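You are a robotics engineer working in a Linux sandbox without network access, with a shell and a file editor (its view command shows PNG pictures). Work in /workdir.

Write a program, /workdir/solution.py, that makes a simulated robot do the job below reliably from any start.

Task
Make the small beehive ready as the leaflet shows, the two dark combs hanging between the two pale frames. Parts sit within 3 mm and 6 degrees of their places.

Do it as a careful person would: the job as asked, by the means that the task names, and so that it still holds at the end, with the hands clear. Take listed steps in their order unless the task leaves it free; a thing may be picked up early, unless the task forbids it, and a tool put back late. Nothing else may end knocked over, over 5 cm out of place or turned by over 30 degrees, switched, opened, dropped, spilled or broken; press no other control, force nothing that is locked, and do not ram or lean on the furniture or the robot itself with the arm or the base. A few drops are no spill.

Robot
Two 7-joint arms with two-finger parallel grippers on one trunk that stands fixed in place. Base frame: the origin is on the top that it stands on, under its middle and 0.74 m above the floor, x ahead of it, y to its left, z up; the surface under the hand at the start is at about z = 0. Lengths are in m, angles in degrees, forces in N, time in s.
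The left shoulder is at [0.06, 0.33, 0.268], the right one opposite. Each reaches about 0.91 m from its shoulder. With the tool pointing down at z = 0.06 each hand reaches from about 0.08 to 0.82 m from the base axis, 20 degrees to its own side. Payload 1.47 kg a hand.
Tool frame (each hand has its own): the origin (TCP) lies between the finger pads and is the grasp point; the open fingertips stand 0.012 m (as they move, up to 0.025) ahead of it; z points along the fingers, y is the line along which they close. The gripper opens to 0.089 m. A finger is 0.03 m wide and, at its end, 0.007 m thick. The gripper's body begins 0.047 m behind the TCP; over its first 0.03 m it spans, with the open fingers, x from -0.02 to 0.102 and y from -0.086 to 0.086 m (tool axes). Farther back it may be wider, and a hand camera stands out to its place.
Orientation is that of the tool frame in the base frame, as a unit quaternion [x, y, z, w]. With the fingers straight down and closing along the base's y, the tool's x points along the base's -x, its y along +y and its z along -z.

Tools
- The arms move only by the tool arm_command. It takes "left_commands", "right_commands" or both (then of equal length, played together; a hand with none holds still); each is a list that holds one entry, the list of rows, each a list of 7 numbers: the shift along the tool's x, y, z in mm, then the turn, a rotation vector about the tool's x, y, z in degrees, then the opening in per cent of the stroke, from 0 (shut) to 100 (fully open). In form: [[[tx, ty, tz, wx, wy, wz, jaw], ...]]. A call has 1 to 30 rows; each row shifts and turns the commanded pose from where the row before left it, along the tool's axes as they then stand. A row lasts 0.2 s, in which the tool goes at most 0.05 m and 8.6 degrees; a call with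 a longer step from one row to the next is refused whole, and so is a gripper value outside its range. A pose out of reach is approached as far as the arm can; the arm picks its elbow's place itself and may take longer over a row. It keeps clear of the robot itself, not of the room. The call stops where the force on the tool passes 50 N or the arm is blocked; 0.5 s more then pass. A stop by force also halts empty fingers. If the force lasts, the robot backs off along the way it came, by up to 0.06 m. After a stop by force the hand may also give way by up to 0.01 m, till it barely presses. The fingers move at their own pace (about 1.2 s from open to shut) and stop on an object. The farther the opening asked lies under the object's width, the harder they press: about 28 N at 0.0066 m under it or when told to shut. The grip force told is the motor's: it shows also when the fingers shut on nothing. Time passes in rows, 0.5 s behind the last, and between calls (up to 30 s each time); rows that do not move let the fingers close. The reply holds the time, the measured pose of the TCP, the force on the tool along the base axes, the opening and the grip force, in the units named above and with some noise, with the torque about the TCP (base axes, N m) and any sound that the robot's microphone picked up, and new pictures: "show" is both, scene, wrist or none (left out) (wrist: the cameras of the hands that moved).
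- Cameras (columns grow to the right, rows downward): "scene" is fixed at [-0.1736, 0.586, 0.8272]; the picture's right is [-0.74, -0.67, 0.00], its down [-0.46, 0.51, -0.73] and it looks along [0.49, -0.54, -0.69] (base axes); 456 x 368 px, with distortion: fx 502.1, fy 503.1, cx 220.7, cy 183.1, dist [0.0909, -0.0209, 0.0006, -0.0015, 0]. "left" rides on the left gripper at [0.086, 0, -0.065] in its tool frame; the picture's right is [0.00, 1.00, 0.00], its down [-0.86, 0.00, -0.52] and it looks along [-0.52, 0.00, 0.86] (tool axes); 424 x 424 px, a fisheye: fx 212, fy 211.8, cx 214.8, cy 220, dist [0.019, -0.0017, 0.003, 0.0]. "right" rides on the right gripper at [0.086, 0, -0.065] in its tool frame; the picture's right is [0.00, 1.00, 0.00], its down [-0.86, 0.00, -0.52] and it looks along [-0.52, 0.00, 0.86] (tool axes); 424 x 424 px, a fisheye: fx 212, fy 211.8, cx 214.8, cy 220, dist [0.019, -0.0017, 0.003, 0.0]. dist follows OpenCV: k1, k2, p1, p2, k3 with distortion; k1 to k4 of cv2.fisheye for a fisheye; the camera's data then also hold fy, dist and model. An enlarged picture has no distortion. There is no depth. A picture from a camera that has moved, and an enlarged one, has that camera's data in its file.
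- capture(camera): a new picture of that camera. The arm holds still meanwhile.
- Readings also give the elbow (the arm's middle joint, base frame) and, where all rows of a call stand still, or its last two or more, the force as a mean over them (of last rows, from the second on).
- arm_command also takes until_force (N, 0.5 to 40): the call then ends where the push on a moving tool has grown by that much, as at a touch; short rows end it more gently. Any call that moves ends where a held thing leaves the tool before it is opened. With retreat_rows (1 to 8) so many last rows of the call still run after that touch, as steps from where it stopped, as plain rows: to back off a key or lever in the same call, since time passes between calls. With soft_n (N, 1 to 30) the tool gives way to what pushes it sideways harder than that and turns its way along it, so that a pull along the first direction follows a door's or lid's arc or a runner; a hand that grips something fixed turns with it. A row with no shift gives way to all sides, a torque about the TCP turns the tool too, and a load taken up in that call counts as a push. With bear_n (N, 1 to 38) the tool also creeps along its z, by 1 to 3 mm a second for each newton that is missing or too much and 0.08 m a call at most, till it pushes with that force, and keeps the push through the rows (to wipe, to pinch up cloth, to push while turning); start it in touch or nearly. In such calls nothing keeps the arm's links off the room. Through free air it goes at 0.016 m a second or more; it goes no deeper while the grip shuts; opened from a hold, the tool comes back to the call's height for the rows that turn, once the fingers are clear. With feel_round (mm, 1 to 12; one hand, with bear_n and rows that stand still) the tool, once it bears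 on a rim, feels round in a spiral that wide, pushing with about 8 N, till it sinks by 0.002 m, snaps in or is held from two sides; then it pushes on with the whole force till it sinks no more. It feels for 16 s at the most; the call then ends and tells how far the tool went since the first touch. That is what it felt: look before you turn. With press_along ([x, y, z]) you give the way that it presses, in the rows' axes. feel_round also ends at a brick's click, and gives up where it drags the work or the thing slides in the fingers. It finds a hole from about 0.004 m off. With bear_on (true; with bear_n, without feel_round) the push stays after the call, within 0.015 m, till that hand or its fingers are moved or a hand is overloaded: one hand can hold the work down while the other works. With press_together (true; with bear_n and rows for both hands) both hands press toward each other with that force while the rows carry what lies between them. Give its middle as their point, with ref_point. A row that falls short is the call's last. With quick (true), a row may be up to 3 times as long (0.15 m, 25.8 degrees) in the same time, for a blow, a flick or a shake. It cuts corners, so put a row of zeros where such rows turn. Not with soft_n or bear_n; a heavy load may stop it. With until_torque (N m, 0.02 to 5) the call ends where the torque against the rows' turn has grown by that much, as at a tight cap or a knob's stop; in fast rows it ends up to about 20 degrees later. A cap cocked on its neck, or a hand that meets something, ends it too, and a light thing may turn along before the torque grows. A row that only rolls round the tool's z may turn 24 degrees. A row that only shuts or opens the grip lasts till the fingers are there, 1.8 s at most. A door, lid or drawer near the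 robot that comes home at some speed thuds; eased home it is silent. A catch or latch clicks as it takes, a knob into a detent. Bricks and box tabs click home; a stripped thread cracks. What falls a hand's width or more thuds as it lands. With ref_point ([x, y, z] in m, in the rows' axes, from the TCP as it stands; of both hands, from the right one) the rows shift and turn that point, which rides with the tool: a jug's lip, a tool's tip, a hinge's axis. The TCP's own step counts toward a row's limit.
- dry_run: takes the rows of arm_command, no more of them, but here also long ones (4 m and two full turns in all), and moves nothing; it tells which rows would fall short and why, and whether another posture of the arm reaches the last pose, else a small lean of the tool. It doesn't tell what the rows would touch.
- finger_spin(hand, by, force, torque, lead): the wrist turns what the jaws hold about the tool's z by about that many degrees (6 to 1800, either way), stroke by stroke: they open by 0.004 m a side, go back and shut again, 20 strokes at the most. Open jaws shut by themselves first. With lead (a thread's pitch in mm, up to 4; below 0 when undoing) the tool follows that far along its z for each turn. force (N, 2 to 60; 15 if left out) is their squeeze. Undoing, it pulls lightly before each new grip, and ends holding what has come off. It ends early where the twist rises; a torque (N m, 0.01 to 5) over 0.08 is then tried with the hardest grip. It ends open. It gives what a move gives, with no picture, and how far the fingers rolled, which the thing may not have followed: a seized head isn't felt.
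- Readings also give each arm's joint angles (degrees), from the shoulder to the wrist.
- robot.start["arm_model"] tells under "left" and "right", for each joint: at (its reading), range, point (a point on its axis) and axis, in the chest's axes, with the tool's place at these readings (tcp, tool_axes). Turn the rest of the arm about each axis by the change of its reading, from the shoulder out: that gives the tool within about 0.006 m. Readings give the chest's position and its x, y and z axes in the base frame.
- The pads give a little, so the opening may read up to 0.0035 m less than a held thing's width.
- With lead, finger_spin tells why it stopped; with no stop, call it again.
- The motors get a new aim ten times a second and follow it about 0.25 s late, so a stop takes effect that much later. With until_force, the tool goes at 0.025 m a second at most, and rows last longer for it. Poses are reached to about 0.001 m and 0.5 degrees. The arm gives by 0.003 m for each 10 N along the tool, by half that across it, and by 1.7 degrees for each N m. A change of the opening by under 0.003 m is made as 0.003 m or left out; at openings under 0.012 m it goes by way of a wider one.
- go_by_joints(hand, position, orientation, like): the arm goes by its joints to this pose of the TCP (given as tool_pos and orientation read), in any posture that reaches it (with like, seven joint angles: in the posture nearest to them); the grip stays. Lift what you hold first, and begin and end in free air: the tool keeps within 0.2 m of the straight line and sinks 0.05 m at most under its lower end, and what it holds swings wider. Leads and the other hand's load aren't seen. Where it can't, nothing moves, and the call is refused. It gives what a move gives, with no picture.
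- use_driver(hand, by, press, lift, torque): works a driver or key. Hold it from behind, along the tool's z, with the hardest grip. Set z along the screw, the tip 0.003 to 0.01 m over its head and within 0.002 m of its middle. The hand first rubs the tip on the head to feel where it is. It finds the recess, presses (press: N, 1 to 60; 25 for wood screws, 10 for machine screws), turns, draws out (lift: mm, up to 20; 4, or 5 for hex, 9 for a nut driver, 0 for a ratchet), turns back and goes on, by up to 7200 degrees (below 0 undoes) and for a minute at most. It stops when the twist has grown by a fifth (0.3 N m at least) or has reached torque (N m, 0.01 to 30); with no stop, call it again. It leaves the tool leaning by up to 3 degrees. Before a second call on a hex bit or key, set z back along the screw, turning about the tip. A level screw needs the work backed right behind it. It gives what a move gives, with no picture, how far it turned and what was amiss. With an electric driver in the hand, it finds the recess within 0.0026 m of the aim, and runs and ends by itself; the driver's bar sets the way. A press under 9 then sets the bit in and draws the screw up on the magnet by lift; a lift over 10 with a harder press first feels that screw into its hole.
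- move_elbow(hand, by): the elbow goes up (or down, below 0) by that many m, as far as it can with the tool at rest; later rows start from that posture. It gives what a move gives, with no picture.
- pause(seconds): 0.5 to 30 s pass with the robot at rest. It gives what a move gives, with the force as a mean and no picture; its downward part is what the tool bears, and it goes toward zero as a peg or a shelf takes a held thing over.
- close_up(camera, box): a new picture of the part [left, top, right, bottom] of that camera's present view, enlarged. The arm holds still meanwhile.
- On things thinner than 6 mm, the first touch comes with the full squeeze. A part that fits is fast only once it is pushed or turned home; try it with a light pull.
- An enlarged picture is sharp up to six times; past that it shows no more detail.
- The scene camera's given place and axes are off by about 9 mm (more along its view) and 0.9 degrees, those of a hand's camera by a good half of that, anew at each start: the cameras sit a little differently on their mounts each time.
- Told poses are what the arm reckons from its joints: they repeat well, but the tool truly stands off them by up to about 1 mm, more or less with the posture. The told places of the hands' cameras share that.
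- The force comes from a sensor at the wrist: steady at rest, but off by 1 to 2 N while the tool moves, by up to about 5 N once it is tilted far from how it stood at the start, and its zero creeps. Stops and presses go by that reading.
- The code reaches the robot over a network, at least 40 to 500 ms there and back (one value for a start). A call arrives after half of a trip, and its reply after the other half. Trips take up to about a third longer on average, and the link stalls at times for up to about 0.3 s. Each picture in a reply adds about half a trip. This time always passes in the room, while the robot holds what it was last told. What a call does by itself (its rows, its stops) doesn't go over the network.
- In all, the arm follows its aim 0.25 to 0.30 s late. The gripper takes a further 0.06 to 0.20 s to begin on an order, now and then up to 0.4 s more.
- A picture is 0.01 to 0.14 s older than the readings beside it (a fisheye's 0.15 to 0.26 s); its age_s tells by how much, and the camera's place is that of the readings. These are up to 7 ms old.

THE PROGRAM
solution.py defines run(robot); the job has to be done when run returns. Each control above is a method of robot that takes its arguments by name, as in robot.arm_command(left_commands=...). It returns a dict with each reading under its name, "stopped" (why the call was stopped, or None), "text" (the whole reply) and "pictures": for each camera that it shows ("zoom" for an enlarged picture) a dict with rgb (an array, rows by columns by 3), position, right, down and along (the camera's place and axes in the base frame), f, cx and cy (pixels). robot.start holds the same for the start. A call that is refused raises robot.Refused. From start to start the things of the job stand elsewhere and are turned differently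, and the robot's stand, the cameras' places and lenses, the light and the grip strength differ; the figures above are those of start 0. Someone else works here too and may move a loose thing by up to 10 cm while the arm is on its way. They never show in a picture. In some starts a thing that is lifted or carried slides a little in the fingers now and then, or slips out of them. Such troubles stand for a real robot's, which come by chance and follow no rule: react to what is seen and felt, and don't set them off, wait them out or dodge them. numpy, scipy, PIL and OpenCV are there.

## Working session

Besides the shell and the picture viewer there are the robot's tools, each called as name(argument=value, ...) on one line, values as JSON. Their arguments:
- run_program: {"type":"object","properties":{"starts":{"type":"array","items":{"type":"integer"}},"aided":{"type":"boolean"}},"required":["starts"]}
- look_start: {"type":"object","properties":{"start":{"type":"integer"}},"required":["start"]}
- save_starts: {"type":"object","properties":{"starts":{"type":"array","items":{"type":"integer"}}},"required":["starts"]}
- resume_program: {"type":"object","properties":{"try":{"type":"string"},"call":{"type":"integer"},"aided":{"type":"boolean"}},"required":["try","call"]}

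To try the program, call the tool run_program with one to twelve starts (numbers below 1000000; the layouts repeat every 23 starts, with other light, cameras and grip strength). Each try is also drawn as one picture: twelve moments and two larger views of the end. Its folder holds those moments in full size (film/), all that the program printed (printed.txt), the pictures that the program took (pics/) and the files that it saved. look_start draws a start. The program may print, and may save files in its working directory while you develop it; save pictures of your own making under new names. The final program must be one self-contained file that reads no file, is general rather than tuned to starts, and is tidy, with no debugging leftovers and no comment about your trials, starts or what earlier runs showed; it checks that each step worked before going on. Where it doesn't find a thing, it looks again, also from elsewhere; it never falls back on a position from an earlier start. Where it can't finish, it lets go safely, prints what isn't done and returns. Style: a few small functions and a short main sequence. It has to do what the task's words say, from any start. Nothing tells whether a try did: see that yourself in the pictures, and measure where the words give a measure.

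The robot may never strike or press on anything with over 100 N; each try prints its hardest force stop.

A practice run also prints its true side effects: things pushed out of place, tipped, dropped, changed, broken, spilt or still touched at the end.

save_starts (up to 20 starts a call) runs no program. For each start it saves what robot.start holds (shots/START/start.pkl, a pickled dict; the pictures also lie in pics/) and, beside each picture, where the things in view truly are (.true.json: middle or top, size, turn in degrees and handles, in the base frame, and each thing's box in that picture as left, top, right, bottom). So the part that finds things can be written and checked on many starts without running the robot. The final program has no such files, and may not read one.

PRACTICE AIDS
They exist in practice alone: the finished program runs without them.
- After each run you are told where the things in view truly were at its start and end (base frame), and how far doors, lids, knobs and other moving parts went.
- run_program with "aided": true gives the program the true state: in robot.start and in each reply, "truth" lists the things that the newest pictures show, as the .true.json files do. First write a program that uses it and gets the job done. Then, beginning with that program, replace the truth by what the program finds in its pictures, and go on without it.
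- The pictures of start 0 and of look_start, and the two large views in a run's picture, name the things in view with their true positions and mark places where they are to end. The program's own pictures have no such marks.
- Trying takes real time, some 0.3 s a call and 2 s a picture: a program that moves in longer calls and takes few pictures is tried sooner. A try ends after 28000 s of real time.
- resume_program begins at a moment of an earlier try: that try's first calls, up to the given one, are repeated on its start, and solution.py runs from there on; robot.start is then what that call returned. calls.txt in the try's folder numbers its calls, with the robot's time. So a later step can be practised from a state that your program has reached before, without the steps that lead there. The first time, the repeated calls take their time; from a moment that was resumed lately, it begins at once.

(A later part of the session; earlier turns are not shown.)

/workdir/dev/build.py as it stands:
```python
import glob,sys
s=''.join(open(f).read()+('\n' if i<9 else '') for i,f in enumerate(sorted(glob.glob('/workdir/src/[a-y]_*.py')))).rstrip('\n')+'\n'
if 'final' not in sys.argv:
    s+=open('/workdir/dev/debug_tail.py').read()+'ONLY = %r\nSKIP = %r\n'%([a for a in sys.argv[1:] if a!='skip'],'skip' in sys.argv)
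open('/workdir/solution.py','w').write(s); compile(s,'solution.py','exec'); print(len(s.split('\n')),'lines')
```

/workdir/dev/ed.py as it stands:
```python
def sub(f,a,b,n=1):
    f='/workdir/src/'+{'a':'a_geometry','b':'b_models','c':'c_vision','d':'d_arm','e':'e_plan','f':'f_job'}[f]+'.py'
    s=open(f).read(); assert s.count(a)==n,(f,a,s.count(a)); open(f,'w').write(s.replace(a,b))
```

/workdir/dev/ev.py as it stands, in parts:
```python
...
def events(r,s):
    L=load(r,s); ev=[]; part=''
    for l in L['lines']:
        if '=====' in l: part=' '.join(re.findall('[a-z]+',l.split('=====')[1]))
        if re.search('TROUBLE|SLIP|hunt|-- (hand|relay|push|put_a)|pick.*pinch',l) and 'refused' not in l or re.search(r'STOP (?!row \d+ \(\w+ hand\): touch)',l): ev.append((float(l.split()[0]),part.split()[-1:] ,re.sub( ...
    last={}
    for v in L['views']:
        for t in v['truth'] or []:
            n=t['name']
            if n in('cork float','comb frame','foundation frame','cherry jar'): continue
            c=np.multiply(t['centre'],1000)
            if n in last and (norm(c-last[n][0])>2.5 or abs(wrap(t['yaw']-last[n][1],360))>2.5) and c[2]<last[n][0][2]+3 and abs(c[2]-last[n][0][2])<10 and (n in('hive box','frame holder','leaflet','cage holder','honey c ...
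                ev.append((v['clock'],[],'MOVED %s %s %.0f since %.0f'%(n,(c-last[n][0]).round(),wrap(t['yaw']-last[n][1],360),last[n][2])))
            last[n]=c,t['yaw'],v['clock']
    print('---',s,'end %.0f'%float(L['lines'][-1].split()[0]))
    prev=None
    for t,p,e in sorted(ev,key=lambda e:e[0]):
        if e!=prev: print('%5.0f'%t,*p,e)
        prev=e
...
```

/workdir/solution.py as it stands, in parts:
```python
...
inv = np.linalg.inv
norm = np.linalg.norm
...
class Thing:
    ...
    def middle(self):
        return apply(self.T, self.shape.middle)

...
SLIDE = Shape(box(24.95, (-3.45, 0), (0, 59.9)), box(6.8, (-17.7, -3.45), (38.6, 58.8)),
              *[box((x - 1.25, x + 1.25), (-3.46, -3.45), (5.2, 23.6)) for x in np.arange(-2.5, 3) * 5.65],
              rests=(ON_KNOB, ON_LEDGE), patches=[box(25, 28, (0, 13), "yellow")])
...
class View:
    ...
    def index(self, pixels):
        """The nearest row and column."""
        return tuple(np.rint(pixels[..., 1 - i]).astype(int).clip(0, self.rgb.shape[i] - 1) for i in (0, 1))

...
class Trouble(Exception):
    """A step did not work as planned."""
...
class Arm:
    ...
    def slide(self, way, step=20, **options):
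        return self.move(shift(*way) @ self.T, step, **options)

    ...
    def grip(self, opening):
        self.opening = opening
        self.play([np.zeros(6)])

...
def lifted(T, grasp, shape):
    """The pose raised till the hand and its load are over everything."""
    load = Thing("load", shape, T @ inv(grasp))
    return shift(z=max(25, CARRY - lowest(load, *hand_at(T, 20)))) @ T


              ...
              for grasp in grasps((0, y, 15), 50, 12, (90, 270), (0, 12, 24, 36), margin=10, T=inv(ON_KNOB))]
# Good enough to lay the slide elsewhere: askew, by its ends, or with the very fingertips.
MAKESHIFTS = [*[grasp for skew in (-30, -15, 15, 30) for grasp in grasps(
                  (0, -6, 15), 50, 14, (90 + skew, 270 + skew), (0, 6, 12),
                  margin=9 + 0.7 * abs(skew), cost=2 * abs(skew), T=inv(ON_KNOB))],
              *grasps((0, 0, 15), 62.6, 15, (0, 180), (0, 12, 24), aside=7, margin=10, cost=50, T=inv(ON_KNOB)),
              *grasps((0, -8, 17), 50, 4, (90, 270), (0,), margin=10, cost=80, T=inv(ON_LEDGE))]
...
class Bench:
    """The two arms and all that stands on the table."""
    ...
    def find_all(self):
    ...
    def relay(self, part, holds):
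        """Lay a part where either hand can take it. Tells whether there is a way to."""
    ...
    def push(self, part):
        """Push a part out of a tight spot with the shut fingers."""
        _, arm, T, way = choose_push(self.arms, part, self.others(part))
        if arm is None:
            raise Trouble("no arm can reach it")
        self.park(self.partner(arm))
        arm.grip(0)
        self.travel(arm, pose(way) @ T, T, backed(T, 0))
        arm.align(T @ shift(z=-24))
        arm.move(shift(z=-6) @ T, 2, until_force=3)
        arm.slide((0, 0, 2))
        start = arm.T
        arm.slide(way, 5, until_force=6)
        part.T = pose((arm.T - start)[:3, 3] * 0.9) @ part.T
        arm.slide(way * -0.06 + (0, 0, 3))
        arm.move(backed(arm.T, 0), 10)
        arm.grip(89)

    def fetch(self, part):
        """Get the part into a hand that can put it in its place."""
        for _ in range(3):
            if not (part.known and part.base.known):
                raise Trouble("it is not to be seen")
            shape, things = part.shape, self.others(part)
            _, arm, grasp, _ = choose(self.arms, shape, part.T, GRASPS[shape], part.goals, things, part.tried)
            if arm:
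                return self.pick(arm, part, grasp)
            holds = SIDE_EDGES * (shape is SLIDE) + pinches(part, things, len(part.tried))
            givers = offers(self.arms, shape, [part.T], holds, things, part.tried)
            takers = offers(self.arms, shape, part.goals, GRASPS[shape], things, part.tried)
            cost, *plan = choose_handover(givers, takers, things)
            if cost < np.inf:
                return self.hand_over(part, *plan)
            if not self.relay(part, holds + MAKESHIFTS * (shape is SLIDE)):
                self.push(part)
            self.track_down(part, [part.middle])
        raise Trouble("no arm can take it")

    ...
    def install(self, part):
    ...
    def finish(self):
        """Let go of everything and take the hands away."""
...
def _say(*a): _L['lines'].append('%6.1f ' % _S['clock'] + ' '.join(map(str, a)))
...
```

```bash
cd /workdir/dev; W=150 ./lg 31 53 590 612 ; echo; W=150 ./lg 31 68 590 620; echo; W=150 ./lg 31 63 625 668 'find|fit#[0-9]+ ' | tail -22
```

```text
 592.5 l ar 1 [398.5 210.2 212.9 -74.6 -0.9 -179.9] gap 0.0 F [-0.6 0.2 -0.4] 
 595.6 l go 0 [114.3 541.7 183.5 83.1 33.7 157.2] gap 0.0 F [-0.6 -0.1 -0.1] [-90 -16 -4 143 16 89 -9] 
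 598.2 l ar 9 [171.1 443.5 49. 82.7 33.9 157.1] gap 0.0 F [-0.5 -0.1 -0.3] 
 601.8 l ar 15 3 [177.5 432.4 28.4 82.7 33.9 157.1] gap 0.0 F [-0.7 -0.2 0.8] STOP row 15 (left hand): touch
 602.8 l ar 1 [178.2 433.3 30.5 82.7 33.8 157.1] gap 0.0 F [-0.8 -0.2 -0.1] 
 604.5 l ar 15 6 [173.9 446.7 30.1 82.7 33.8 157.1] gap 0.0 F [-1.2 -0.1 -0.2] STOP row 5 (left hand): touch
 605.5 l ar 1 [175.2 442.2 32.6 82.8 33.8 157.1] gap 0.0 F [-0.7 -0.3 -0.2] 
 610.3 l ar 20 [111.5 552.6 184.5 83.1 33.9 157.4] gap 0.0 F [-0.7 -0.1 -0.2] 

 592.5 l ar 1 [321.4 284.9 212.4 2.4 -0.3 179.6] gap 0.0 F [-0.6 -0.3 -0.5] 
 596.4 l go 0 [184.2 179.9 182.8 90.2 -40.1 -180.] gap 0.0 F [-0.4 -0.1 -0.9] [64 -19 4 146 -13 91 162] 
 599.0 l ar 9 [184.8 292.5 48.1 89.8 -39.8 -179.9] gap 0.0 F [-0.6 -0.3 -0.8] 
 599.9 l ar 1 [185.5 293.1 48.4 89.8 -39.8 -179.9] gap 0.0 F [-0.4 -0.3 -0.9] 
 600.9 l ar 1 [184.8 294. 48.3 89.8 -39.9 180.] gap 0.0 F [-0.3 -0.2 -0.8] 
 604.5 l ar 15 3 [184.5 305.6 28.4 89.8 -39.8 -179.9] gap 0.0 F [-1. 0. -0.3] STOP row 14 (left hand): touch
 605.5 l ar 1 [184.7 305.5 30.4 89.7 -39.9 -180.] gap 0.0 F [-0.5 0. -1.1] 
 611.0 l ar 24 6 [184.7 187. 30.5 89.7 -39.9 -179.9] gap 0.0 F [-0.6 -0.2 -0.8] 
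 612.0 l ar 1 [184.7 194. 33.5 89.8 -39.8 -179.9] gap 0.0 F [-0.4 -0.3 -1.] 
 616.9 l ar 20 [184.3 67.6 184.1 89.7 -39.9 -180.] gap 0.0 F [-0.4 0. -1.] 
 619.1 l ar 1 [184.5 67.9 183.9 90.1 -39.8 -179.9] gap 88.7 F [-0.5 -0.1 -0.7] 

 647.2 fit#389* crown board [88] share 0.87 d [0.2 -0.1 0. -0.1 0.1 0.] at [242.9 -253.2 128.1 -90.4 -0.1 -0.2] 
 647.2 fit#391* crown board [88] share 0.87 d [0.2 -0.1 0. -0.1 0.1 0.] at [242.9 -253.2 128.2 -90.4 -0.1 -0.3] 
 648.7 r ar 1 [251.7 -269.5 161.6 -179.8 -24.1 179.6] gap 16.1 F [0.6 -0.2 -0.9] 
 650.4 r ar 6 3 [251.9 -269.4 158. -179.8 -24. 179.7] gap 16.1 F [0.3 -0.4 0.4] STOP row 5 (right hand): touch
 651.2 r ar 1 [251.8 -269.7 161.8 -179.8 -24.1 179.6] gap 16.1 F [0.3 -0.5 -1.] 
 652.2 fit#393* hive [89] share 0.89 d [0.1 -0.6 0.3 0. 0. -0.2] at [241.5 -253.4 0.3 -90. 0. 0.] 
 652.2 fit#395* hive [89] share 0.88 d [0.2 -0.8 0.2 0. 0. -0.2] at [241.5 -253.6 0.2 -90. 0. 0.] 
 652.2 fit#397* crown board [89] share 0.89 d [-0.1 -0.1 -0.1 -0. -0. 0.1] at [241.5 -253.3 124.2 -89.9 0.2 0.3] 
 652.2 fit#399* crown board [89] share 0.90 d [-0.1 -0.1 -0.1 -0. -0.2 0.1] at [241.6 -253.3 124.2 -89.9 0.2 0.4] 
 653.9 r ar 1 [251.7 -268.3 162.5 180. -24.4 -179.9] gap 16.1 F [0.6 -0.4 -1.1] 
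 655.7 r ar 6 3 [251.7 -268.2 154.3 -179.7 -24.4 179.6] gap 16.1 F [0. -0.8 1.2] 
 657.0 r ar 15 3 [251.7 -268.1 153.3 -179.6 -24.4 179.5] gap 16.1 F [0.4 -0.6 0.5] STOP row 4 (right hand): touch
 658.2 r ar 1 [251.7 -268. 153.3 -180. -24.2 -179.7] gap 23.7 F [0.4 -0.8 0.4] 
 659.7 r ar 4 [261.5 -268.3 175. -180. -24.2 -179.7] gap 23.7 F [0.6 -0.3 0.2] 
 660.9 r ar 3 [286.3 -268.2 230. -180. -24.2 -179.7] gap 23.7 F [0.5 -0.3 0.6] 
 662.0 fit#401* hive [90] share 0.70 d [-0.3 0. -0.6 0. 0. -0.2] at [241.2 -253.6 -0.3 -90.2 0. 0.] 
 662.0 fit#403* hive [90] share 0.71 d [-0.4 0. -0.6 0. 0. -0.2] at [241.1 -253.6 -0.3 -90.2 0. 0.] 
 663.7 fit#405* crown board [91] share 0.68 d [0.5 2.1 1.6 0.8 -0.1 0.1] at [241.6 -251.3 113.6 -90.1 0.8 0.1] 
 663.7 fit#407* crown board [91] share 0.89 d [0.6 2.2 4.1 1.9 -0.2 0.] at [241.8 -251. 116.1 -90.1 1.9 0.2] 
 663.7 TROUBLE it does not sit right
 665.5 r ar 1 [286.5 -268.3 229.7 -180. -24.2 -179.7] gap 29.7 F [0.7 -0.5 0.3] 
 667.5 r ar 7 [311.3 -268.6 284.7 -180. -24.2 -179.7] gap 29.7 F [0.5 -0.7 0.2] 
```

```bash
cd /workdir/runs; for f in 0{19,2[0-9],3[0-9]}_start*/log.txt; do grep -q "slipped out\|left the tool" $f && { echo "$f" | cut -d/ -f1 | tr '\n' ' '; grep -B1 -m1 "left the tool\|slipped out" $f | sed 's/  */ /g; s/\[ /[/g' | cut -c1-95 | tr '\n' '|'; echo; }; done 2>/dev/null | cut -c1-215; ls -d 0{19,2[0-9],3[0-9]}_start* | cut -c1-3 | uniq -c | tr '\n' ' '
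```

```text
022_start15  938.3 SLIP entrance slide by [22.7 -48.7 338.2] tilt 90 dyaw 13 z 9| 938.3 r go 0 [439.4 -99.1 400. 0.1 0. 179.5] gap 0.0 F [0.8 0. 0. ] [29 -5 2 94 0 91 31] STOP |
022_start21 1050.0 SLIP pale frame by [18.3 -13.5 86.1] tilt 50 dyaw -2 z 124|1050.0 l go 0 [428. 182. 267.3 -108.9 0.3 -179.9] gap 0.0 F [0. -0.2 0.1] [22 -15 0 126 0 69 -8|
022_start7  309.7 SLIP float by [-14.4 -109.8 210.1] tilt 68 dyaw -15 z 33| 309.7 l go 0 [454.4 389.4 290.6 -52.2 1. -179.2] gap 0.0 F [0.3 0.5 0.5] [-8 -16 0 123 -1 73 -|
025_start11  215.8 SLIP feeder trough by [-1.4 -2.8 142.3] tilt 0 dyaw -2 z 49| 215.8 l ar 11 [410.1 470.2 241. -86.9 0.4 179.9] gap 0.0 F [-0.3 0.2 0. ] STOP row 11 (left ha|
025_start14  943.9 SLIP queen cage by [-23. -26.2 164.9] tilt 84 dyaw 2 z 16| 943.9 r ar 11 [479.2 -399.1 218.6 -88.5 1.1 -179.8] gap 0.0 F [-0.3 -0.3 -0.7] STOP row 11 (ri|
025_start2  310.3 SLIP float by [-13.9 -6. 196.2] tilt 0 dyaw 9 z 45| 310.3 l go 0 [348.2 157.5 291.9 -57.7 0.1 -179.3] gap 0.0 F [-0.3 -0.6 -0.9] [32 -28 0 133 -1 |
027_start35  384.2 SLIP float by [-136.6 -49.1 193.9] tilt 100 dyaw -9 z 13| 384.2 l go 0 [473.8 313.3 256.8 -65.8 0. 179.6] gap 0.0 F [-1. -7.2 0.6] [0 -11 2 124 1 68 -64|
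027_start37  461.0 l ar 1 [250.4 297. 117. -24.9 9.9 179.8] gap 20.0 F [-0.3 -0.2 0.4] | 463.5 l ar 7 [250.5 297.4 141.5 -24.9 9.9 179.8] gap 0.0 F [-0.4 -0.1 0.1] STOP row 7 (left ha|
028_start48  152.1 r ar 6 [229.3 -396.8 193. 73.4 -10.7 179.9] gap 40.9 F [-2.3 -8.6 -0.8] | 153.3 r ar 3 [263.2 -348.9 193.6 71.7 -11.5 179.9] gap 27.3 F [-0.1 0.7 -0.2] STOP row 3 (righ|
028_start50  130.9 SLIP roof by [-0.1 0.6 58.7] tilt 0 dyaw -0 z 29| 130.9 l ar 12 [395. -155.6 124.7 -87.6 0.1 -179.8] gap 0.0 F [0.3 0.1 0. ] STOP row 4 (left ha|
028_start55  165.8 SLIP crown board by [-1.5 -0.1 6.5] tilt 0 dyaw -0 z 12| 165.8 r ar 11 [198.8 -481.9 65.7 179.1 -11.9 -179.9] gap 0.0 F [-0.7 0.4 -0.2] STOP row 1 (rig|
029_start49  871.4 SLIP roof by [0.3 -4.4 73.9] tilt 0 dyaw 0 z 29| 871.4 r ar 12 [513. -576.2 138.7 -97.1 0.4 179.9] gap 0.0 F [-0.6 -0.7 0.7] STOP row 5 (right |
029_start59  414.9 SLIP comb by [1.8 -10.5 125.9] tilt 7 dyaw 5 z 65| 414.9 l ar 10 [250. 438.7 243.6 16.8 0. 179.8] gap 0.0 F [-0.2 -0.5 -0.1] STOP row 10 (left ha|
029_start62  903.9 SLIP queen cage by [-95.3 -0.3 193.1] tilt 84 dyaw -9 z 11| 903.9 r go 0 [359.9 -379.6 242.7 -21.3 -0. 179.9] gap 0.0 F [-0.2 0. -0.1] [-9 -34 0 145 0 69 |
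029_start77  436.7 SLIP comb by [0.7 0.4 80.9] tilt 0 dyaw -0 z 62| 436.7 r ar 10 [308.8 277.4 195.2 -12.7 0.3 -179.7] gap 0.0 F [-0.2 -0.4 -0.2] STOP row 6 (righ|
030_start21  289.4 SLIP entrance slide by [-22.6 -8.8 966.6] tilt 117 dyaw -55 z -674| 289.4 r go 0 [442.9 -431.5 254.9 -27.8 13. 163.3] gap 19.7 F [0.4 -9.1 3.6] [-58 -1 49 112 -10|
      1 019       6 020       1 021       8 022       1 023       4 024      12 025       1 026      12 027       8 028      12 029       6 030       4 031 
```

```bash
cd /workdir/dev; cat > /tmp/e.py <<'E'
from ed import sub
def between(f,a,b):
    s=open('/workdir/src/'+f+'.py').read(); i=s.index(a); return s[i:s.index(b,i) if b else None]
sub('e',between('e_plan','# Good enough to lay','PAD = '),'')
sub('f','holds + MAKESHIFTS * (shape is SLIDE)','holds')
sub('f','''            if not self.relay(part, holds):''','''            if not (givers and self.relay(part, holds)):''')
sub('f','arm.slide(way, 5, until_force=6)','arm.slide(way, 5, until_force=9)')
sub('f','''        arm.slide((0, 0, 2))
''','''        arm.slide((0, 0, 1))
''')
E
./py /tmp/e.py; cat > drop2_tail.py <<'E'

# ================================================================ test: let parts fall on purpose
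ATTEMPTS = 4
_lift = Bench.lift
def _lift2(self, arm):
    part, rng = arm.load, _S['rng']
    if part not in _S['drop']: return _lift(self, arm)
    _S['drop'].remove(part)
    height = (lifted(arm.T, inv(part.local), part.shape) - arm.T)[2, 3]
    if rng.random() < 0.5:
        arm.slide((0, 0, 24), 4); arm.slide((0, 0, rng.uniform(0.4, 1) * height - 24), 12); way = np.array([0, 0, 12.])
    else:
        _lift(self, arm); way = (self.hive.middle - part.middle) * (1, 1, 0)
        arm.slide(way * rng.uniform(0, 0.5), 30); way = way / norm(way) * 25
    _say('DROP', part.name, part.middle.round(), way.round())
    arm.load = None; arm.opening = min(89, arm.grasp.width + 12)
    arm.slide(way * 3, norm(way) + 1); arm.grip(0); arm.load = part
    raise Trouble('dropped on purpose')
Bench.lift = _lift2
def _run(robot):
    b = Bench(robot); rng = _S['rng'] = np.random.default_rng(int(sum(robot.start['left_joint angles']) * 10) % 99991)
    b.find_all()
    parts, drop = GROUPS(b, int(rng.integers(0, 60)))
    _S['drop'] = list(drop)
    for part in parts:
        try: b.install(part)
        except Trouble as t: print('FAILED', part.name); b.finish()
    b.finish()
def GROUPS(b, k):
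    f = b.frames
    return [([b.trough, *b.floats], [b.trough, *b.floats]),
            ([b.excluder, f[0], f[1]], [b.excluder, f[0], f[1]][k % 4 != 0:]),
            ([b.slide, b.crown, b.bung, b.cage], [b.slide, b.bung, b.cage]),
            ([f[1], b.crown, b.cage, b.roof], [f[1], b.crown, b.cage, b.roof])][k % 4 if k % 8 < 7 else 1]
E
python3 build.py; cat drop2_tail.py >> ../solution.py; sed -i "s/'TROUBLE|SLIP|/'TROUBLE|DROP|SLIP|/" ev.py
```

```text
1778 lines
```

run_program(starts=[0,1,2,3,4,5,8,9,10,11,12,13], aided=true)

```text
start 0: the program ran to its end; ended at 746 s after 409 calls; force stops 0; side effects: none; picture: runs/032_start0/film.png
truly, at the start (base frame, m): hive box middle [0.341, -0.004, 0.06], turned -13.0 degrees; foundation frame middle [0.259, 0.253, 0.062], turned -96.0 degrees; comb frame middle [0.268, 0.332, 0.062], turned -96.0 degrees; comb frame middle [0.255, 0.213, 0.062], turned -96.0 degrees; foundation frame middle [0.263, 0.293, 0.062], turned -96.0 degrees; queen excluder middle [0.273, 0.38, 0.061], turned -96.0 degrees; entrance slide middle [0.29, 0.474, 0.005], turned -15.0 degrees; feeder trough middle [0.617, 0.343, 0.049], turned 99.0 degrees; cork float middle [0.119, 0.028, 0.045], turned -89.0 degrees; cork float middle [0.479, 0.329, 0.045], turned -179.0 degrees; crown board middle [0.269, -0.279, 0.012], turned -87.0 degrees; queen cage middle [0.177, -0.502, 0.027], turned -133.0 degrees; feed bung middle [0.381, -0.572, 0.01], turned 16.0 degrees; hive roof middle [0.508, -0.269, 0.029], turned 176.0 degrees; frame holder middle [0.265, 0.313, 0.051], turned -96.0 degrees; leaflet middle [0.637, 0.069, 0.133], turned -81.0 degrees
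truly, at the end (base frame, m): hive box middle [0.341, -0.004, 0.06], turned -13.0 degrees; foundation frame middle [0.259, 0.253, 0.062], turned -96.0 degrees; comb frame middle [0.268, 0.332, 0.062], turned -96.0 degrees; comb frame middle [0.255, 0.213, 0.062], turned -96.0 degrees; foundation frame middle [0.263, 0.293, 0.062], turned -96.0 degrees; queen excluder middle [0.273, 0.38, 0.061], turned -96.0 degrees; entrance slide middle [0.288, -0.057, 0.042], turned -13.0 degrees; feeder trough middle [0.617, 0.343, 0.049], turned 99.0 degrees; cork float middle [0.119, 0.028, 0.045], turned -89.0 degrees; cork float middle [0.479, 0.329, 0.045], turned -179.0 degrees; crown board middle [0.345, 0.01, 0.124], turned -13.0 degrees; queen cage middle [0.315, 0.016, 0.106], turned 148.0 degrees; feed bung middle [0.425, -0.008, 0.123], turned 65.0 degrees; hive roof middle [0.508, -0.269, 0.029], turned 176.0 degrees
entrance slide: dropped on purpose
feed bung: dropped on purpose
queen cage: dropped on purpose

start 1: the program did not end by itself; ended at 213 s after 112 calls; force stops 0; side effects: none; picture: runs/032_start1/film.png
truly, at the start (base frame, m): hive box middle [0.224, 0.133, 0.06], turned -180.0 degrees; foundation frame middle [0.279, 0.318, 0.062], turned -67.0 degrees; comb frame middle [0.247, 0.392, 0.062], turned -67.0 degrees; comb frame middle [0.294, 0.282, 0.062], turned -67.0 degrees; foundation frame middle [0.263, 0.355, 0.062], turned -67.0 degrees; queen excluder middle [0.228, 0.436, 0.061], turned -67.0 degrees; entrance slide middle [0.221, 0.644, 0.005], turned 157.0 degrees; feeder trough middle [0.458, 0.398, 0.049], turned 156.0 degrees; cork float middle [0.424, 0.564, 0.045], turned 80.0 degrees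; cork float middle [0.466, 0.243, 0.045], turned 46.0 degrees; crown board middle [0.219, -0.115, 0.012], turned -7.0 degrees; queen cage middle [0.164, -0.283, 0.027], turned -125.0 degrees; feed bung middle [0.344, -0.356, 0.01], turned -38.0 degrees; hive roof middle [0.49, -0.089, 0.029], turned -88.0 degrees; frame holder middle [0.255, 0.374, 0.051], turned -67.0 degrees; leaflet middle [0.653, 0.35, 0.133], turned -85.0 degrees
truly, at the end (base frame, m): hive box middle [0.224, 0.133, 0.06], turned -180.0 degrees; foundation frame middle [0.279, 0.318, 0.062], turned -67.0 degrees; comb frame middle [0.247, 0.392, 0.062], turned -67.0 degrees; comb frame middle [0.294, 0.282, 0.062], turned -67.0 degrees; foundation frame middle [0.263, 0.355, 0.062], turned -67.0 degrees; queen excluder middle [0.227, 0.439, 0.061], turned -67.0 degrees; entrance slide middle [0.233, 0.413, 0.042], turned -147.0 degrees; feeder trough middle [0.458, 0.398, 0.049], turned 156.0 degrees; cork float middle [0.424, 0.564, 0.045], turned 80.0 degrees; cork float middle [0.466, 0.243, 0.045], turned 46.0 degrees; crown board middle [0.219, -0.115, 0.012], turned -7.0 degrees; queen cage middle [0.164, -0.283, 0.027], turned -125.0 degrees; feed bung middle [0.344, -0.356, 0.01], turned -38.0 degrees; hive roof middle [0.49, -0.089, 0.029], turned -88.0 degrees; cherry jar middle [0.265, -0.94, 0.041], turned -10.0 degrees; boiler thermometer middle [0.39, -0.98, 0.102], turned -90.0 degrees
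entrance slide: dropped on purpose

start 2: the program did not end by itself; ended at 180 s after 112 calls; force stops 0; side effects: none; picture: runs/032_start2/film.png
truly, at the start (base frame, m): hive box middle [0.322, -0.231, 0.06], turned 165.0 degrees; foundation frame middle [0.216, 0.007, 0.062], turned -93.0 degrees; comb frame middle [0.22, 0.087, 0.062], turned -93.0 degrees; comb frame middle [0.214, -0.033, 0.062], turned -93.0 degrees; foundation frame middle [0.218, 0.047, 0.062], turned -93.0 degrees; queen excluder middle [0.222, 0.135, 0.061], turned -93.0 degrees; entrance slide middle [0.441, 0.139, 0.005], turned 64.0 degrees; feeder trough middle [0.421, 0.021, 0.049], turned -159.0 degrees; cork float middle [0.524, 0.146, 0.045], turned -60.0 degrees; cork float middle [0.3, 0.274, 0.045], turned 153.0 degrees; crown board middle [0.12, -0.53, 0.012], turned -19.0 degrees; queen cage middle [0.291, -0.841, 0.027], turned -139.0 degrees; feed bung middle [0.08, -0.672, 0.01], turned -73.0 degrees; hive roof middle [0.432, -0.654, 0.029], turned -112.0 degrees; cage holder middle [0.232, -0.695, 0.025], turned -90.0 degrees; leaflet middle [0.596, -0.22, 0.133], turned -94.0 degrees
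truly, at the end (base frame, m): hive box middle [0.322, -0.231, 0.06], turned 165.0 degrees; foundation frame middle [0.216, 0.007, 0.062], turned -93.0 degrees; comb frame middle [0.22, 0.087, 0.062], turned -93.0 degrees; comb frame middle [0.214, -0.034, 0.062], turned -93.0 degrees; foundation frame middle [0.218, 0.047, 0.062], turned -93.0 degrees; queen excluder middle [0.222, 0.135, 0.061], turned -93.0 degrees; entrance slide middle [0.441, 0.139, 0.005], turned 64.0 degrees; feeder trough middle [0.421, 0.021, 0.049], turned -159.0 degrees; cork float middle [0.524, 0.146, 0.045], turned -60.0 degrees; cork float middle [0.3, 0.274, 0.045], turned 153.0 degrees; crown board middle [0.12, -0.53, 0.012], turned -19.0 degrees; queen cage middle [0.291, -0.841, 0.027], turned -139.0 degrees; feed bung middle [0.08, -0.672, 0.01], turned -73.0 degrees; hive roof middle [0.432, -0.654, 0.029], turned -112.0 degrees; cage holder middle [0.232, -0.695, 0.025], turned -90.0 degrees
comb: dropped on purpose

start 3: the program did not end by itself; ended at 236 s after 150 calls; force stops 0; side effects: none; picture: runs/032_start3/film.png
truly, at the start (base frame, m): hive box middle [0.331, -0.246, 0.06], turned -15.0 degrees; foundation frame middle [0.229, -0.024, 0.062], turned -72.0 degrees; comb frame middle [0.204, 0.052, 0.062], turned -72.0 degrees; comb frame middle [0.241, -0.062, 0.062], turned -72.0 degrees; foundation frame middle [0.216, 0.014, 0.062], turned -72.0 degrees; queen excluder middle [0.19, 0.098, 0.061], turned -72.0 degrees; entrance slide middle [0.45, 0.036, 0.005], turned 93.0 degrees; feeder trough middle [0.403, 0.304, 0.049], turned -73.0 degrees; cork float middle [0.402, -0.063, 0.045], turned -23.0 degrees; cork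 float middle [0.393, 0.109, 0.045], turned -54.0 degrees; crown board middle [0.183, -0.473, 0.012], turned -176.0 degrees; queen cage middle [0.201, -0.591, 0.027], turned -139.0 degrees; feed bung middle [0.274, -0.743, 0.01], turned 105.0 degrees; hive roof middle [0.512, -0.576, 0.029], turned -97.0 degrees; frame holder middle [0.21, 0.033, 0.051], turned -72.0 degrees; leaflet middle [0.661, -0.141, 0.133], turned -91.0 degrees
truly, at the end (base frame, m): hive box middle [0.331, -0.246, 0.06], turned -15.0 degrees; foundation frame middle [0.228, -0.023, 0.062], turned -73.0 degrees; comb frame middle [0.204, 0.052, 0.062], turned -72.0 degrees; comb frame middle [0.241, -0.062, 0.062], turned -72.0 degrees; foundation frame middle [0.216, -0.121, 0.044], turned 96.0 degrees; queen excluder middle [0.381, -0.245, 0.061], turned -15.0 degrees; entrance slide middle [0.45, 0.036, 0.005], turned 93.0 degrees; feeder trough middle [0.403, 0.304, 0.049], turned -73.0 degrees; cork float middle [0.402, -0.063, 0.045], turned -23.0 degrees; cork float middle [0.393, 0.109, 0.045], turned -54.0 degrees; crown board middle [0.183, -0.473, 0.012], turned -176.0 degrees; queen cage middle [0.201, -0.591, 0.027], turned -139.0 degrees; feed bung middle [0.274, -0.743, 0.01], turned 105.0 degrees; hive roof middle [0.512, -0.576, 0.029], turned -97.0 degrees; cage holder middle [0.282, -0.645, 0.025], turned -90.0 degrees
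pale frame: dropped on purpose

start 4: the program did not end by itself; ended at 237 s after 144 calls; force stops 0; side effects: none; picture: runs/032_start4/film.png
truly, at the start (base frame, m): hive box middle [0.276, 0.152, 0.06], turned -94.0 degrees; foundation frame middle [0.234, 0.372, 0.062], turned -102.0 degrees; comb frame middle [0.251, 0.451, 0.062], turned -102.0 degrees; comb frame middle [0.226, 0.333, 0.062], turned -102.0 degrees; foundation frame middle [0.243, 0.411, 0.062], turned -102.0 degrees; queen excluder middle [0.26, 0.498, 0.061], turned -102.0 degrees; entrance slide middle [0.368, 0.374, 0.005], turned -62.0 degrees; feeder trough middle [0.327, 0.651, 0.049], turned -79.0 degrees; cork float middle [0.455, 0.128, 0.045], turned 20.0 degrees; cork float middle [0.511, 0.504, 0.045], turned 10.0 degrees; crown board middle [0.146, -0.117, 0.012], turned -82.0 degrees; queen cage middle [0.435, -0.328, 0.027], turned -106.0 degrees; feed bung middle [0.31, -0.421, 0.01], turned 58.0 degrees; hive roof middle [0.396, -0.155, 0.029], turned -87.0 degrees; leaflet middle [0.641, 0.219, 0.133], turned -83.0 degrees
truly, at the end (base frame, m): hive box middle [0.276, 0.152, 0.06], turned -94.0 degrees; foundation frame middle [0.234, 0.371, 0.062], turned -102.0 degrees; comb frame middle [0.251, 0.451, 0.062], turned -102.0 degrees; comb frame middle [0.226, 0.333, 0.062], turned -102.0 degrees; foundation frame middle [0.243, 0.411, 0.062], turned -102.0 degrees; queen excluder middle [0.287, 0.103, 0.061], turned -94.0 degrees; entrance slide middle [0.368, 0.374, 0.005], turned -62.0 degrees; feeder trough middle [0.327, 0.651, 0.049], turned -79.0 degrees; cork float middle [0.455, 0.128, 0.045], turned 20.0 degrees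; cork float middle [0.511, 0.504, 0.045], turned 10.0 degrees; crown board middle [0.146, -0.117, 0.012], turned -82.0 degrees; queen cage middle [0.435, -0.328, 0.027], turned -106.0 degrees; feed bung middle [0.31, -0.421, 0.01], turned 58.0 degrees; hive roof middle [0.396, -0.155, 0.029], turned -87.0 degrees; cherry jar middle [0.215, -0.99, 0.041], turned -10.0 degrees; boiler thermometer middle [0.34, -1.03, 0.102], turned -90.0 degrees
pale frame: dropped on purpose

start 5: the program did not end by itself; ended at 220 s after 123 calls; force stops 0; side effects: none; picture: runs/032_start5/film.png
truly, at the start (base frame, m): hive box middle [0.349, -0.192, 0.06], turned 91.0 degrees; foundation frame middle [0.294, 0.038, 0.062], turned -86.0 degrees; comb frame middle [0.288, 0.118, 0.062], turned -86.0 degrees; comb frame middle [0.297, -0.001, 0.062], turned -86.0 degrees; foundation frame middle [0.291, 0.078, 0.062], turned -86.0 degrees; queen excluder middle [0.284, 0.166, 0.061], turned -86.0 degrees; entrance slide middle [0.489, 0.157, 0.005], turned -71.0 degrees; feeder trough middle [0.415, 0.001, 0.049], turned -9.0 degrees; cork float middle [0.104, -0.042, 0.045], turned 49.0 degrees; cork float middle [0.382, 0.313, 0.045], turned -97.0 degrees; crown board middle [0.273, -0.48, 0.012], turned -88.0 degrees; queen cage middle [0.32, -0.682, 0.035], turned 169.0 degrees; feed bung middle [0.151, -0.472, 0.01], turned 8.0 degrees; hive roof middle [0.448, -0.58, 0.029], turned -88.0 degrees; frame holder middle [0.289, 0.098, 0.051], turned -86.0 degrees; leaflet middle [0.615, -0.161, 0.133], turned -78.0 degrees
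truly, at the end (base frame, m): hive box middle [0.349, -0.192, 0.06], turned 91.0 degrees; foundation frame middle [0.294, 0.038, 0.062], turned -86.0 degrees; comb frame middle [0.288, 0.118, 0.062], turned -86.0 degrees; comb frame middle [0.297, -0.001, 0.062], turned -86.0 degrees; foundation frame middle [0.291, 0.078, 0.062], turned -86.0 degrees; queen excluder middle [0.284, 0.166, 0.061], turned -86.0 degrees; entrance slide middle [0.489, 0.157, 0.005], turned -71.0 degrees; feeder trough middle [0.459, -0.008, 0.044], turned -4.0 degrees; cork float middle [0.104, -0.042, 0.045], turned 49.0 degrees; cork float middle [0.382, 0.313, 0.045], turned -97.0 degrees; crown board middle [0.273, -0.48, 0.012], turned -88.0 degrees; queen cage middle [0.32, -0.682, 0.035], turned 169.0 degrees; feed bung middle [0.151, -0.472, 0.01], turned 8.0 degrees; hive roof middle [0.448, -0.58, 0.029], turned -88.0 degrees; leaflet middle [0.615, -0.161, 0.133], turned -78.0 degrees; frame holder middle [0.289, 0.098, 0.051], turned -86.0 degrees
feeder trough: dropped on purpose

start 8: the program did not end by itself; ended at 205 s after 114 calls; force stops 0; side effects: none; picture: runs/032_start8/film.png
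truly, at the start (base frame, m): hive box middle [0.278, -0.025, 0.06], turned 4.0 degrees; foundation frame middle [0.29, 0.199, 0.062], turned -103.0 degrees; comb frame middle [0.308, 0.277, 0.062], turned -103.0 degrees; comb frame middle [0.282, 0.16, 0.062], turned -103.0 degrees; foundation frame middle [0.299, 0.238, 0.062], turned -103.0 degrees; queen excluder middle [0.319, 0.323, 0.061], turned -103.0 degrees; entrance slide middle [0.329, 0.485, 0.005], turned -140.0 degrees; feeder trough middle [0.224, 0.48, 0.049], turned -54.0 degrees; cork float middle [0.473, -0.006, 0.045], turned -124.0 degrees; cork float middle [0.465, 0.204, 0.045], turned -60.0 degrees; crown board middle [0.287, -0.286, 0.012], turned -89.0 degrees; queen cage middle [0.108, -0.446, 0.027], turned 50.0 degrees; feed bung middle [0.117, -0.216, 0.01], turned -89.0 degrees; hive roof middle [0.468, -0.302, 0.029], turned -90.0 degrees; frame holder middle [0.304, 0.257, 0.051], turned -103.0 degrees; leaflet middle [0.643, 0.099, 0.133], turned -89.0 degrees
truly, at the end (base frame, m): hive box middle [0.278, -0.025, 0.06], turned 4.0 degrees; foundation frame middle [0.29, 0.199, 0.062], turned -103.0 degrees; comb frame middle [0.308, 0.277, 0.062], turned -103.0 degrees; comb frame middle [0.282, 0.16, 0.062], turned -103.0 degrees; foundation frame middle [0.299, 0.238, 0.062], turned -103.0 degrees; queen excluder middle [0.319, 0.323, 0.061], turned -103.0 degrees; entrance slide middle [0.328, 0.181, 0.101], turned -71.0 degrees; feeder trough middle [0.224, 0.48, 0.049], turned -54.0 degrees; cork float middle [0.473, -0.006, 0.045], turned -124.0 degrees; cork float middle [0.465, 0.204, 0.045], turned -60.0 degrees; crown board middle [0.287, -0.286, 0.012], turned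 -89.0 degrees; queen cage middle [0.108, -0.446, 0.027], turned 50.0 degrees; feed bung middle [0.117, -0.216, 0.01], turned -89.0 degrees; hive roof middle [0.468, -0.302, 0.029], turned -90.0 degrees
entrance slide: dropped on purpose

start 9: the program did not end by itself; ended at 271 s after 124 calls; force stops 0; side effects: none; picture: runs/032_start9/film.png
truly, at the start (base frame, m): hive box middle [0.262, -0.207, 0.06], turned 90.0 degrees; foundation frame middle [0.146, 0.012, 0.062], turned -97.0 degrees; comb frame middle [0.155, 0.091, 0.062], turned -97.0 degrees; comb frame middle [0.142, -0.028, 0.062], turned -97.0 degrees; foundation frame middle [0.151, 0.052, 0.062], turned -97.0 degrees; queen excluder middle [0.161, 0.139, 0.061], turned -97.0 degrees; entrance slide middle [0.51, 0.05, 0.005], turned 37.0 degrees; feeder trough middle [0.396, 0.025, 0.049], turned 21.0 degrees; cork float middle [0.473, -0.155, 0.045], turned -108.0 degrees; cork float middle [0.268, 0.267, 0.045], turned 87.0 degrees; crown board middle [0.194, -0.466, 0.012], turned -91.0 degrees; queen cage middle [0.124, -0.615, 0.027], turned -68.0 degrees; feed bung middle [0.412, -0.696, 0.01], turned 55.0 degrees; hive roof middle [0.498, -0.488, 0.029], turned -89.0 degrees; leaflet middle [0.674, -0.074, 0.133], turned -100.0 degrees; cage holder middle [0.282, -0.645, 0.025], turned -90.0 degrees
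truly, at the end (base frame, m): hive box middle [0.262, -0.207, 0.06], turned 90.0 degrees; foundation frame middle [0.146, 0.012, 0.062], turned -97.0 degrees; comb frame middle [0.155, 0.091, 0.062], turned -97.0 degrees; comb frame middle [0.142, -0.028, 0.062], turned -97.0 degrees; foundation frame middle [0.151, 0.052, 0.062], turned -97.0 degrees; queen excluder middle [0.161, 0.139, 0.061], turned -97.0 degrees; entrance slide middle [0.465, 0.103, 0.009], turned 34.0 degrees; feeder trough middle [0.396, 0.025, 0.049], turned 21.0 degrees; cork float middle [0.473, -0.155, 0.045], turned -108.0 degrees; cork float middle [0.268, 0.267, 0.045], turned 87.0 degrees; crown board middle [0.194, -0.466, 0.012], turned -91.0 degrees; queen cage middle [0.124, -0.615, 0.027], turned -68.0 degrees; feed bung middle [0.412, -0.696, 0.01], turned 55.0 degrees; hive roof middle [0.498, -0.488, 0.029], turned -89.0 degrees; leaflet middle [0.674, -0.074, 0.133], turned -100.0 degrees; frame holder middle [0.153, 0.072, 0.051], turned -97.0 degrees
entrance slide: dropped on purpose

start 10: the program ran to its end; ended at 600 s after 326 calls; force stops 0; side effects: none; picture: runs/032_start10/film.png
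truly, at the start (base frame, m): hive box middle [0.345, -0.215, 0.06], turned -170.0 degrees; foundation frame middle [0.213, 0.004, 0.062], turned -74.0 degrees; comb frame middle [0.191, 0.081, 0.062], turned -74.0 degrees; comb frame middle [0.224, -0.035, 0.062], turned -74.0 degrees; foundation frame middle [0.202, 0.042, 0.062], turned -74.0 degrees; queen excluder middle [0.178, 0.127, 0.061], turned -74.0 degrees; entrance slide middle [0.464, 0.229, 0.005], turned -141.0 degrees; feeder trough middle [0.46, 0.022, 0.049], turned -176.0 degrees; cork float middle [0.475, -0.071, 0.045], turned 99.0 degrees; cork float middle [0.175, 0.281, 0.045], turned 47.0 degrees; crown board middle [0.275, -0.49, 0.012], turned -90.0 degrees; queen cage middle [0.242, -0.67, 0.027], turned -75.0 degrees; feed bung middle [0.11, -0.518, 0.01], turned 7.0 degrees; hive roof middle [0.447, -0.528, 0.029], turned -86.0 degrees; leaflet middle [0.689, -0.191, 0.133], turned -90.0 degrees; frame holder middle [0.197, 0.061, 0.051], turned -74.0 degrees
truly, at the end (base frame, m): hive box middle [0.345, -0.215, 0.06], turned -170.0 degrees; foundation frame middle [0.213, 0.004, 0.062], turned -74.0 degrees; comb frame middle [0.359, -0.227, 0.066], turned 10.0 degrees; comb frame middle [0.224, -0.035, 0.062], turned -74.0 degrees; foundation frame middle [0.324, -0.234, 0.066], turned -170.0 degrees; queen excluder middle [0.3, -0.238, 0.061], turned 10.0 degrees; entrance slide middle [0.464, 0.229, 0.005], turned -141.0 degrees; feeder trough middle [0.46, 0.022, 0.049], turned -176.0 degrees; cork float middle [0.475, -0.071, 0.045], turned 99.0 degrees; cork float middle [0.175, 0.281, 0.045], turned 47.0 degrees; crown board middle [0.275, -0.49, 0.012], turned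 -90.0 degrees; queen cage middle [0.242, -0.67, 0.027], turned -75.0 degrees; feed bung middle [0.11, -0.518, 0.01], turned 7.0 degrees; hive roof middle [0.447, -0.528, 0.029], turned -86.0 degrees; cage holder middle [0.282, -0.645, 0.025], turned -90.0 degrees
pale frame: dropped on purpose
comb: dropped on purpose

start 11: the program ran to its end; ended at 1116 s after 463 calls; force stops 0; side effects: none; picture: runs/032_start11/film.png
truly, at the start (base frame, m): hive box middle [0.328, 0.115, 0.06], turned -13.0 degrees; foundation frame middle [0.268, 0.317, 0.062], turned -77.0 degrees; comb frame middle [0.25, 0.395, 0.062], turned -77.0 degrees; comb frame middle [0.276, 0.278, 0.062], turned -77.0 degrees; foundation frame middle [0.259, 0.356, 0.062], turned -77.0 degrees; queen excluder middle [0.24, 0.442, 0.061], turned -77.0 degrees; entrance slide middle [0.371, 0.559, 0.005], turned -12.0 degrees; feeder trough middle [0.41, 0.471, 0.049], turned 93.0 degrees; cork float middle [0.463, 0.355, 0.045], turned -109.0 degrees; cork float middle [0.471, 0.285, 0.045], turned 59.0 degrees; crown board middle [0.281, -0.172, 0.012], turned -90.0 degrees; queen cage middle [0.359, -0.406, 0.027], turned 88.0 degrees; feed bung middle [0.126, -0.064, 0.01], turned 168.0 degrees; hive roof middle [0.518, -0.157, 0.029], turned -168.0 degrees; leaflet middle [0.651, 0.187, 0.133], turned -88.0 degrees; frame holder middle [0.255, 0.376, 0.051], turned -77.0 degrees
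truly, at the end (base frame, m): hive box middle [0.328, 0.115, 0.06], turned -13.0 degrees; foundation frame middle [0.268, 0.317, 0.062], turned -77.0 degrees; comb frame middle [0.251, 0.395, 0.062], turned -77.0 degrees; comb frame middle [0.319, 0.132, 0.066], turned -13.0 degrees; foundation frame middle [0.354, 0.124, 0.066], turned 167.0 degrees; queen excluder middle [0.378, 0.118, 0.061], turned -13.0 degrees; entrance slide middle [0.371, 0.559, 0.005], turned -12.0 degrees; feeder trough middle [0.41, 0.471, 0.049], turned 93.0 degrees; cork float middle [0.463, 0.355, 0.045], turned -109.0 degrees; cork float middle [0.471, 0.285, 0.045], turned 59.0 degrees; crown board middle [0.281, -0.172, 0.012], turned -90.0 degrees; queen cage middle [0.359, -0.406, 0.027], turned 88.0 degrees; feed bung middle [0.126, -0.064, 0.01], turned 168.0 degrees; hive roof middle [0.518, -0.157, 0.029], turned -168.0 degrees; cherry jar middle [0.265, -1.04, 0.041], turned -10.0 degrees
pale frame: dropped on purpose
comb: dropped on purpose
comb: no arm can reach it
comb: no arm can reach it

start 12: the program ran to its end; ended at 929 s after 436 calls; force stops 0; side effects: none; picture: runs/032_start12/film.png
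truly, at the start (base frame, m): hive box middle [0.246, 0.094, 0.06], turned -28.0 degrees; foundation frame middle [0.335, 0.336, 0.062], turned -87.0 degrees; comb frame middle [0.331, 0.416, 0.062], turned -87.0 degrees; comb frame middle [0.337, 0.296, 0.062], turned -87.0 degrees; foundation frame middle [0.333, 0.376, 0.062], turned -87.0 degrees; queen excluder middle [0.329, 0.464, 0.061], turned -87.0 degrees; entrance slide middle [0.305, 0.586, 0.005], turned -132.0 degrees; feeder trough middle [0.467, 0.09, 0.049], turned 143.0 degrees; cork float middle [0.167, 0.438, 0.045], turned -81.0 degrees; cork float middle [0.475, 0.488, 0.045], turned 148.0 degrees; crown board middle [0.275, -0.19, 0.012], turned -90.0 degrees; queen cage middle [0.116, -0.216, 0.027], turned 128.0 degrees; feed bung middle [0.27, -0.41, 0.01], turned -114.0 degrees; hive roof middle [0.457, -0.209, 0.029], turned -100.0 degrees; frame holder middle [0.332, 0.396, 0.051], turned -87.0 degrees; leaflet middle [0.649, 0.236, 0.133], turned -89.0 degrees
truly, at the end (base frame, m): hive box middle [0.246, 0.094, 0.06], turned -28.0 degrees; foundation frame middle [0.335, 0.336, 0.062], turned -87.0 degrees; comb frame middle [0.331, 0.416, 0.062], turned -87.0 degrees; comb frame middle [0.337, 0.296, 0.062], turned -87.0 degrees; foundation frame middle [0.333, 0.376, 0.062], turned -87.0 degrees; queen excluder middle [0.329, 0.464, 0.061], turned -87.0 degrees; entrance slide middle [0.305, 0.586, 0.005], turned -132.0 degrees; feeder trough middle [0.325, 0.069, 0.061], turned -27.0 degrees; cork float middle [0.313, 0.047, 0.061], turned -117.0 degrees; cork float middle [0.336, 0.091, 0.061], turned -118.0 degrees; crown board middle [0.275, -0.19, 0.012], turned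 -90.0 degrees; queen cage middle [0.116, -0.216, 0.027], turned 128.0 degrees; feed bung middle [0.27, -0.41, 0.01], turned -114.0 degrees; hive roof middle [0.457, -0.209, 0.029], turned -100.0 degrees; cherry jar middle [0.265, -1.04, 0.041], turned -10.0 degrees
feeder trough: dropped on purpose
float: dropped on purpose
float: dropped on purpose
float: the left arm has no free way

start 13: the program ran to its end; ended at 976 s after 458 calls; force stops 0; side effects: hive frame was dropped, not set down; hive crown was dropped, not set down; hive roof was dropped, not set down; picture: runs/032_start13/film.png
truly, at the start (base frame, m): hive box middle [0.248, 0.117, 0.06], turned 25.0 degrees; foundation frame middle [0.273, 0.362, 0.062], turned -73.0 degrees; comb frame middle [0.25, 0.439, 0.062], turned -73.0 degrees; comb frame middle [0.285, 0.324, 0.062], turned -73.0 degrees; foundation frame middle [0.262, 0.401, 0.062], turned -73.0 degrees; queen excluder middle [0.236, 0.485, 0.061], turned -73.0 degrees; entrance slide middle [0.53, 0.446, 0.005], turned 165.0 degrees; feeder trough middle [0.461, 0.343, 0.049], turned -14.0 degrees; cork float middle [0.437, 0.625, 0.045], turned 128.0 degrees; cork float middle [0.565, 0.536, 0.045], turned -16.0 degrees; crown board middle [0.285, -0.186, 0.012], turned -83.0 degrees; queen cage middle [0.154, -0.081, 0.027], turned -46.0 degrees; feed bung middle [0.166, -0.192, 0.01], turned 112.0 degrees; hive roof middle [0.466, -0.198, 0.029], turned -86.0 degrees; leaflet middle [0.672, 0.176, 0.133], turned -89.0 degrees; frame holder middle [0.256, 0.42, 0.051], turned -73.0 degrees
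truly, at the end (base frame, m): hive box middle [0.241, 0.119, 0.06], turned 24.0 degrees; foundation frame middle [0.273, 0.362, 0.062], turned -73.0 degrees; comb frame middle [0.285, 0.324, 0.062], turned -73.0 degrees; foundation frame middle [0.262, 0.401, 0.062], turned -73.0 degrees; queen excluder middle [0.236, 0.485, 0.061], turned -73.0 degrees; entrance slide middle [0.53, 0.446, 0.005], turned 165.0 degrees; feeder trough middle [0.461, 0.343, 0.049], turned -14.0 degrees; cork float middle [0.437, 0.625, 0.045], turned 128.0 degrees; cork float middle [0.565, 0.536, 0.045], turned -16.0 degrees; crown board middle [0.234, 0.133, 0.124], turned 24.0 degrees; queen cage middle [0.205, 0.121, 0.106], turned 115.0 degrees; feed bung middle [0.166, -0.192, 0.01], turned 112.0 degrees; hive roof middle [0.236, 0.134, 0.135], turned -156.0 degrees; cherry jar middle [0.265, -1.04, 0.041], turned -10.0 degrees
comb: dropped on purpose
crown board: dropped on purpose
queen cage: dropped on purpose
roof: dropped on purpose
```

```bash
cd /workdir/runs; free -m; nproc; cat /sys/fs/cgroup/memory.max /sys/fs/cgroup/memory.peak /sys/fs/cgroup/memory.events 2>/dev/null; ls 032_start1; tail -3 032_start1/calls.txt | cut -c1-200; cat 032_start1/printed.txt; for s in 2 3 4 5 8 9; do tail -1 032_start$s/calls.txt | cut -c1-120; done; dmesg 2>/dev/null | tail -3; df -h /workdir | tail -1
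```

```text
               total        used        free      shared  buff/cache   available
Mem:            3984         370        3418          13         432        3614
Swap:              0           0           0
2
calls.txt
film
film.png
pics
printed.txt
solution.py
110 207.2 s capture
111 209.8 s go_by_joints
112 212.8 s go_by_joints
entrance slide: dropped on purpose
112 179.8 s go_by_joints
150 236.4 s go_by_joints
144 237.1 s go_by_joints
123 220.1 s close_up
114 205.1 s go_by_joints
124 271.2 s close_up
/dev/vda        252G  7.4G   74G  10% /
```

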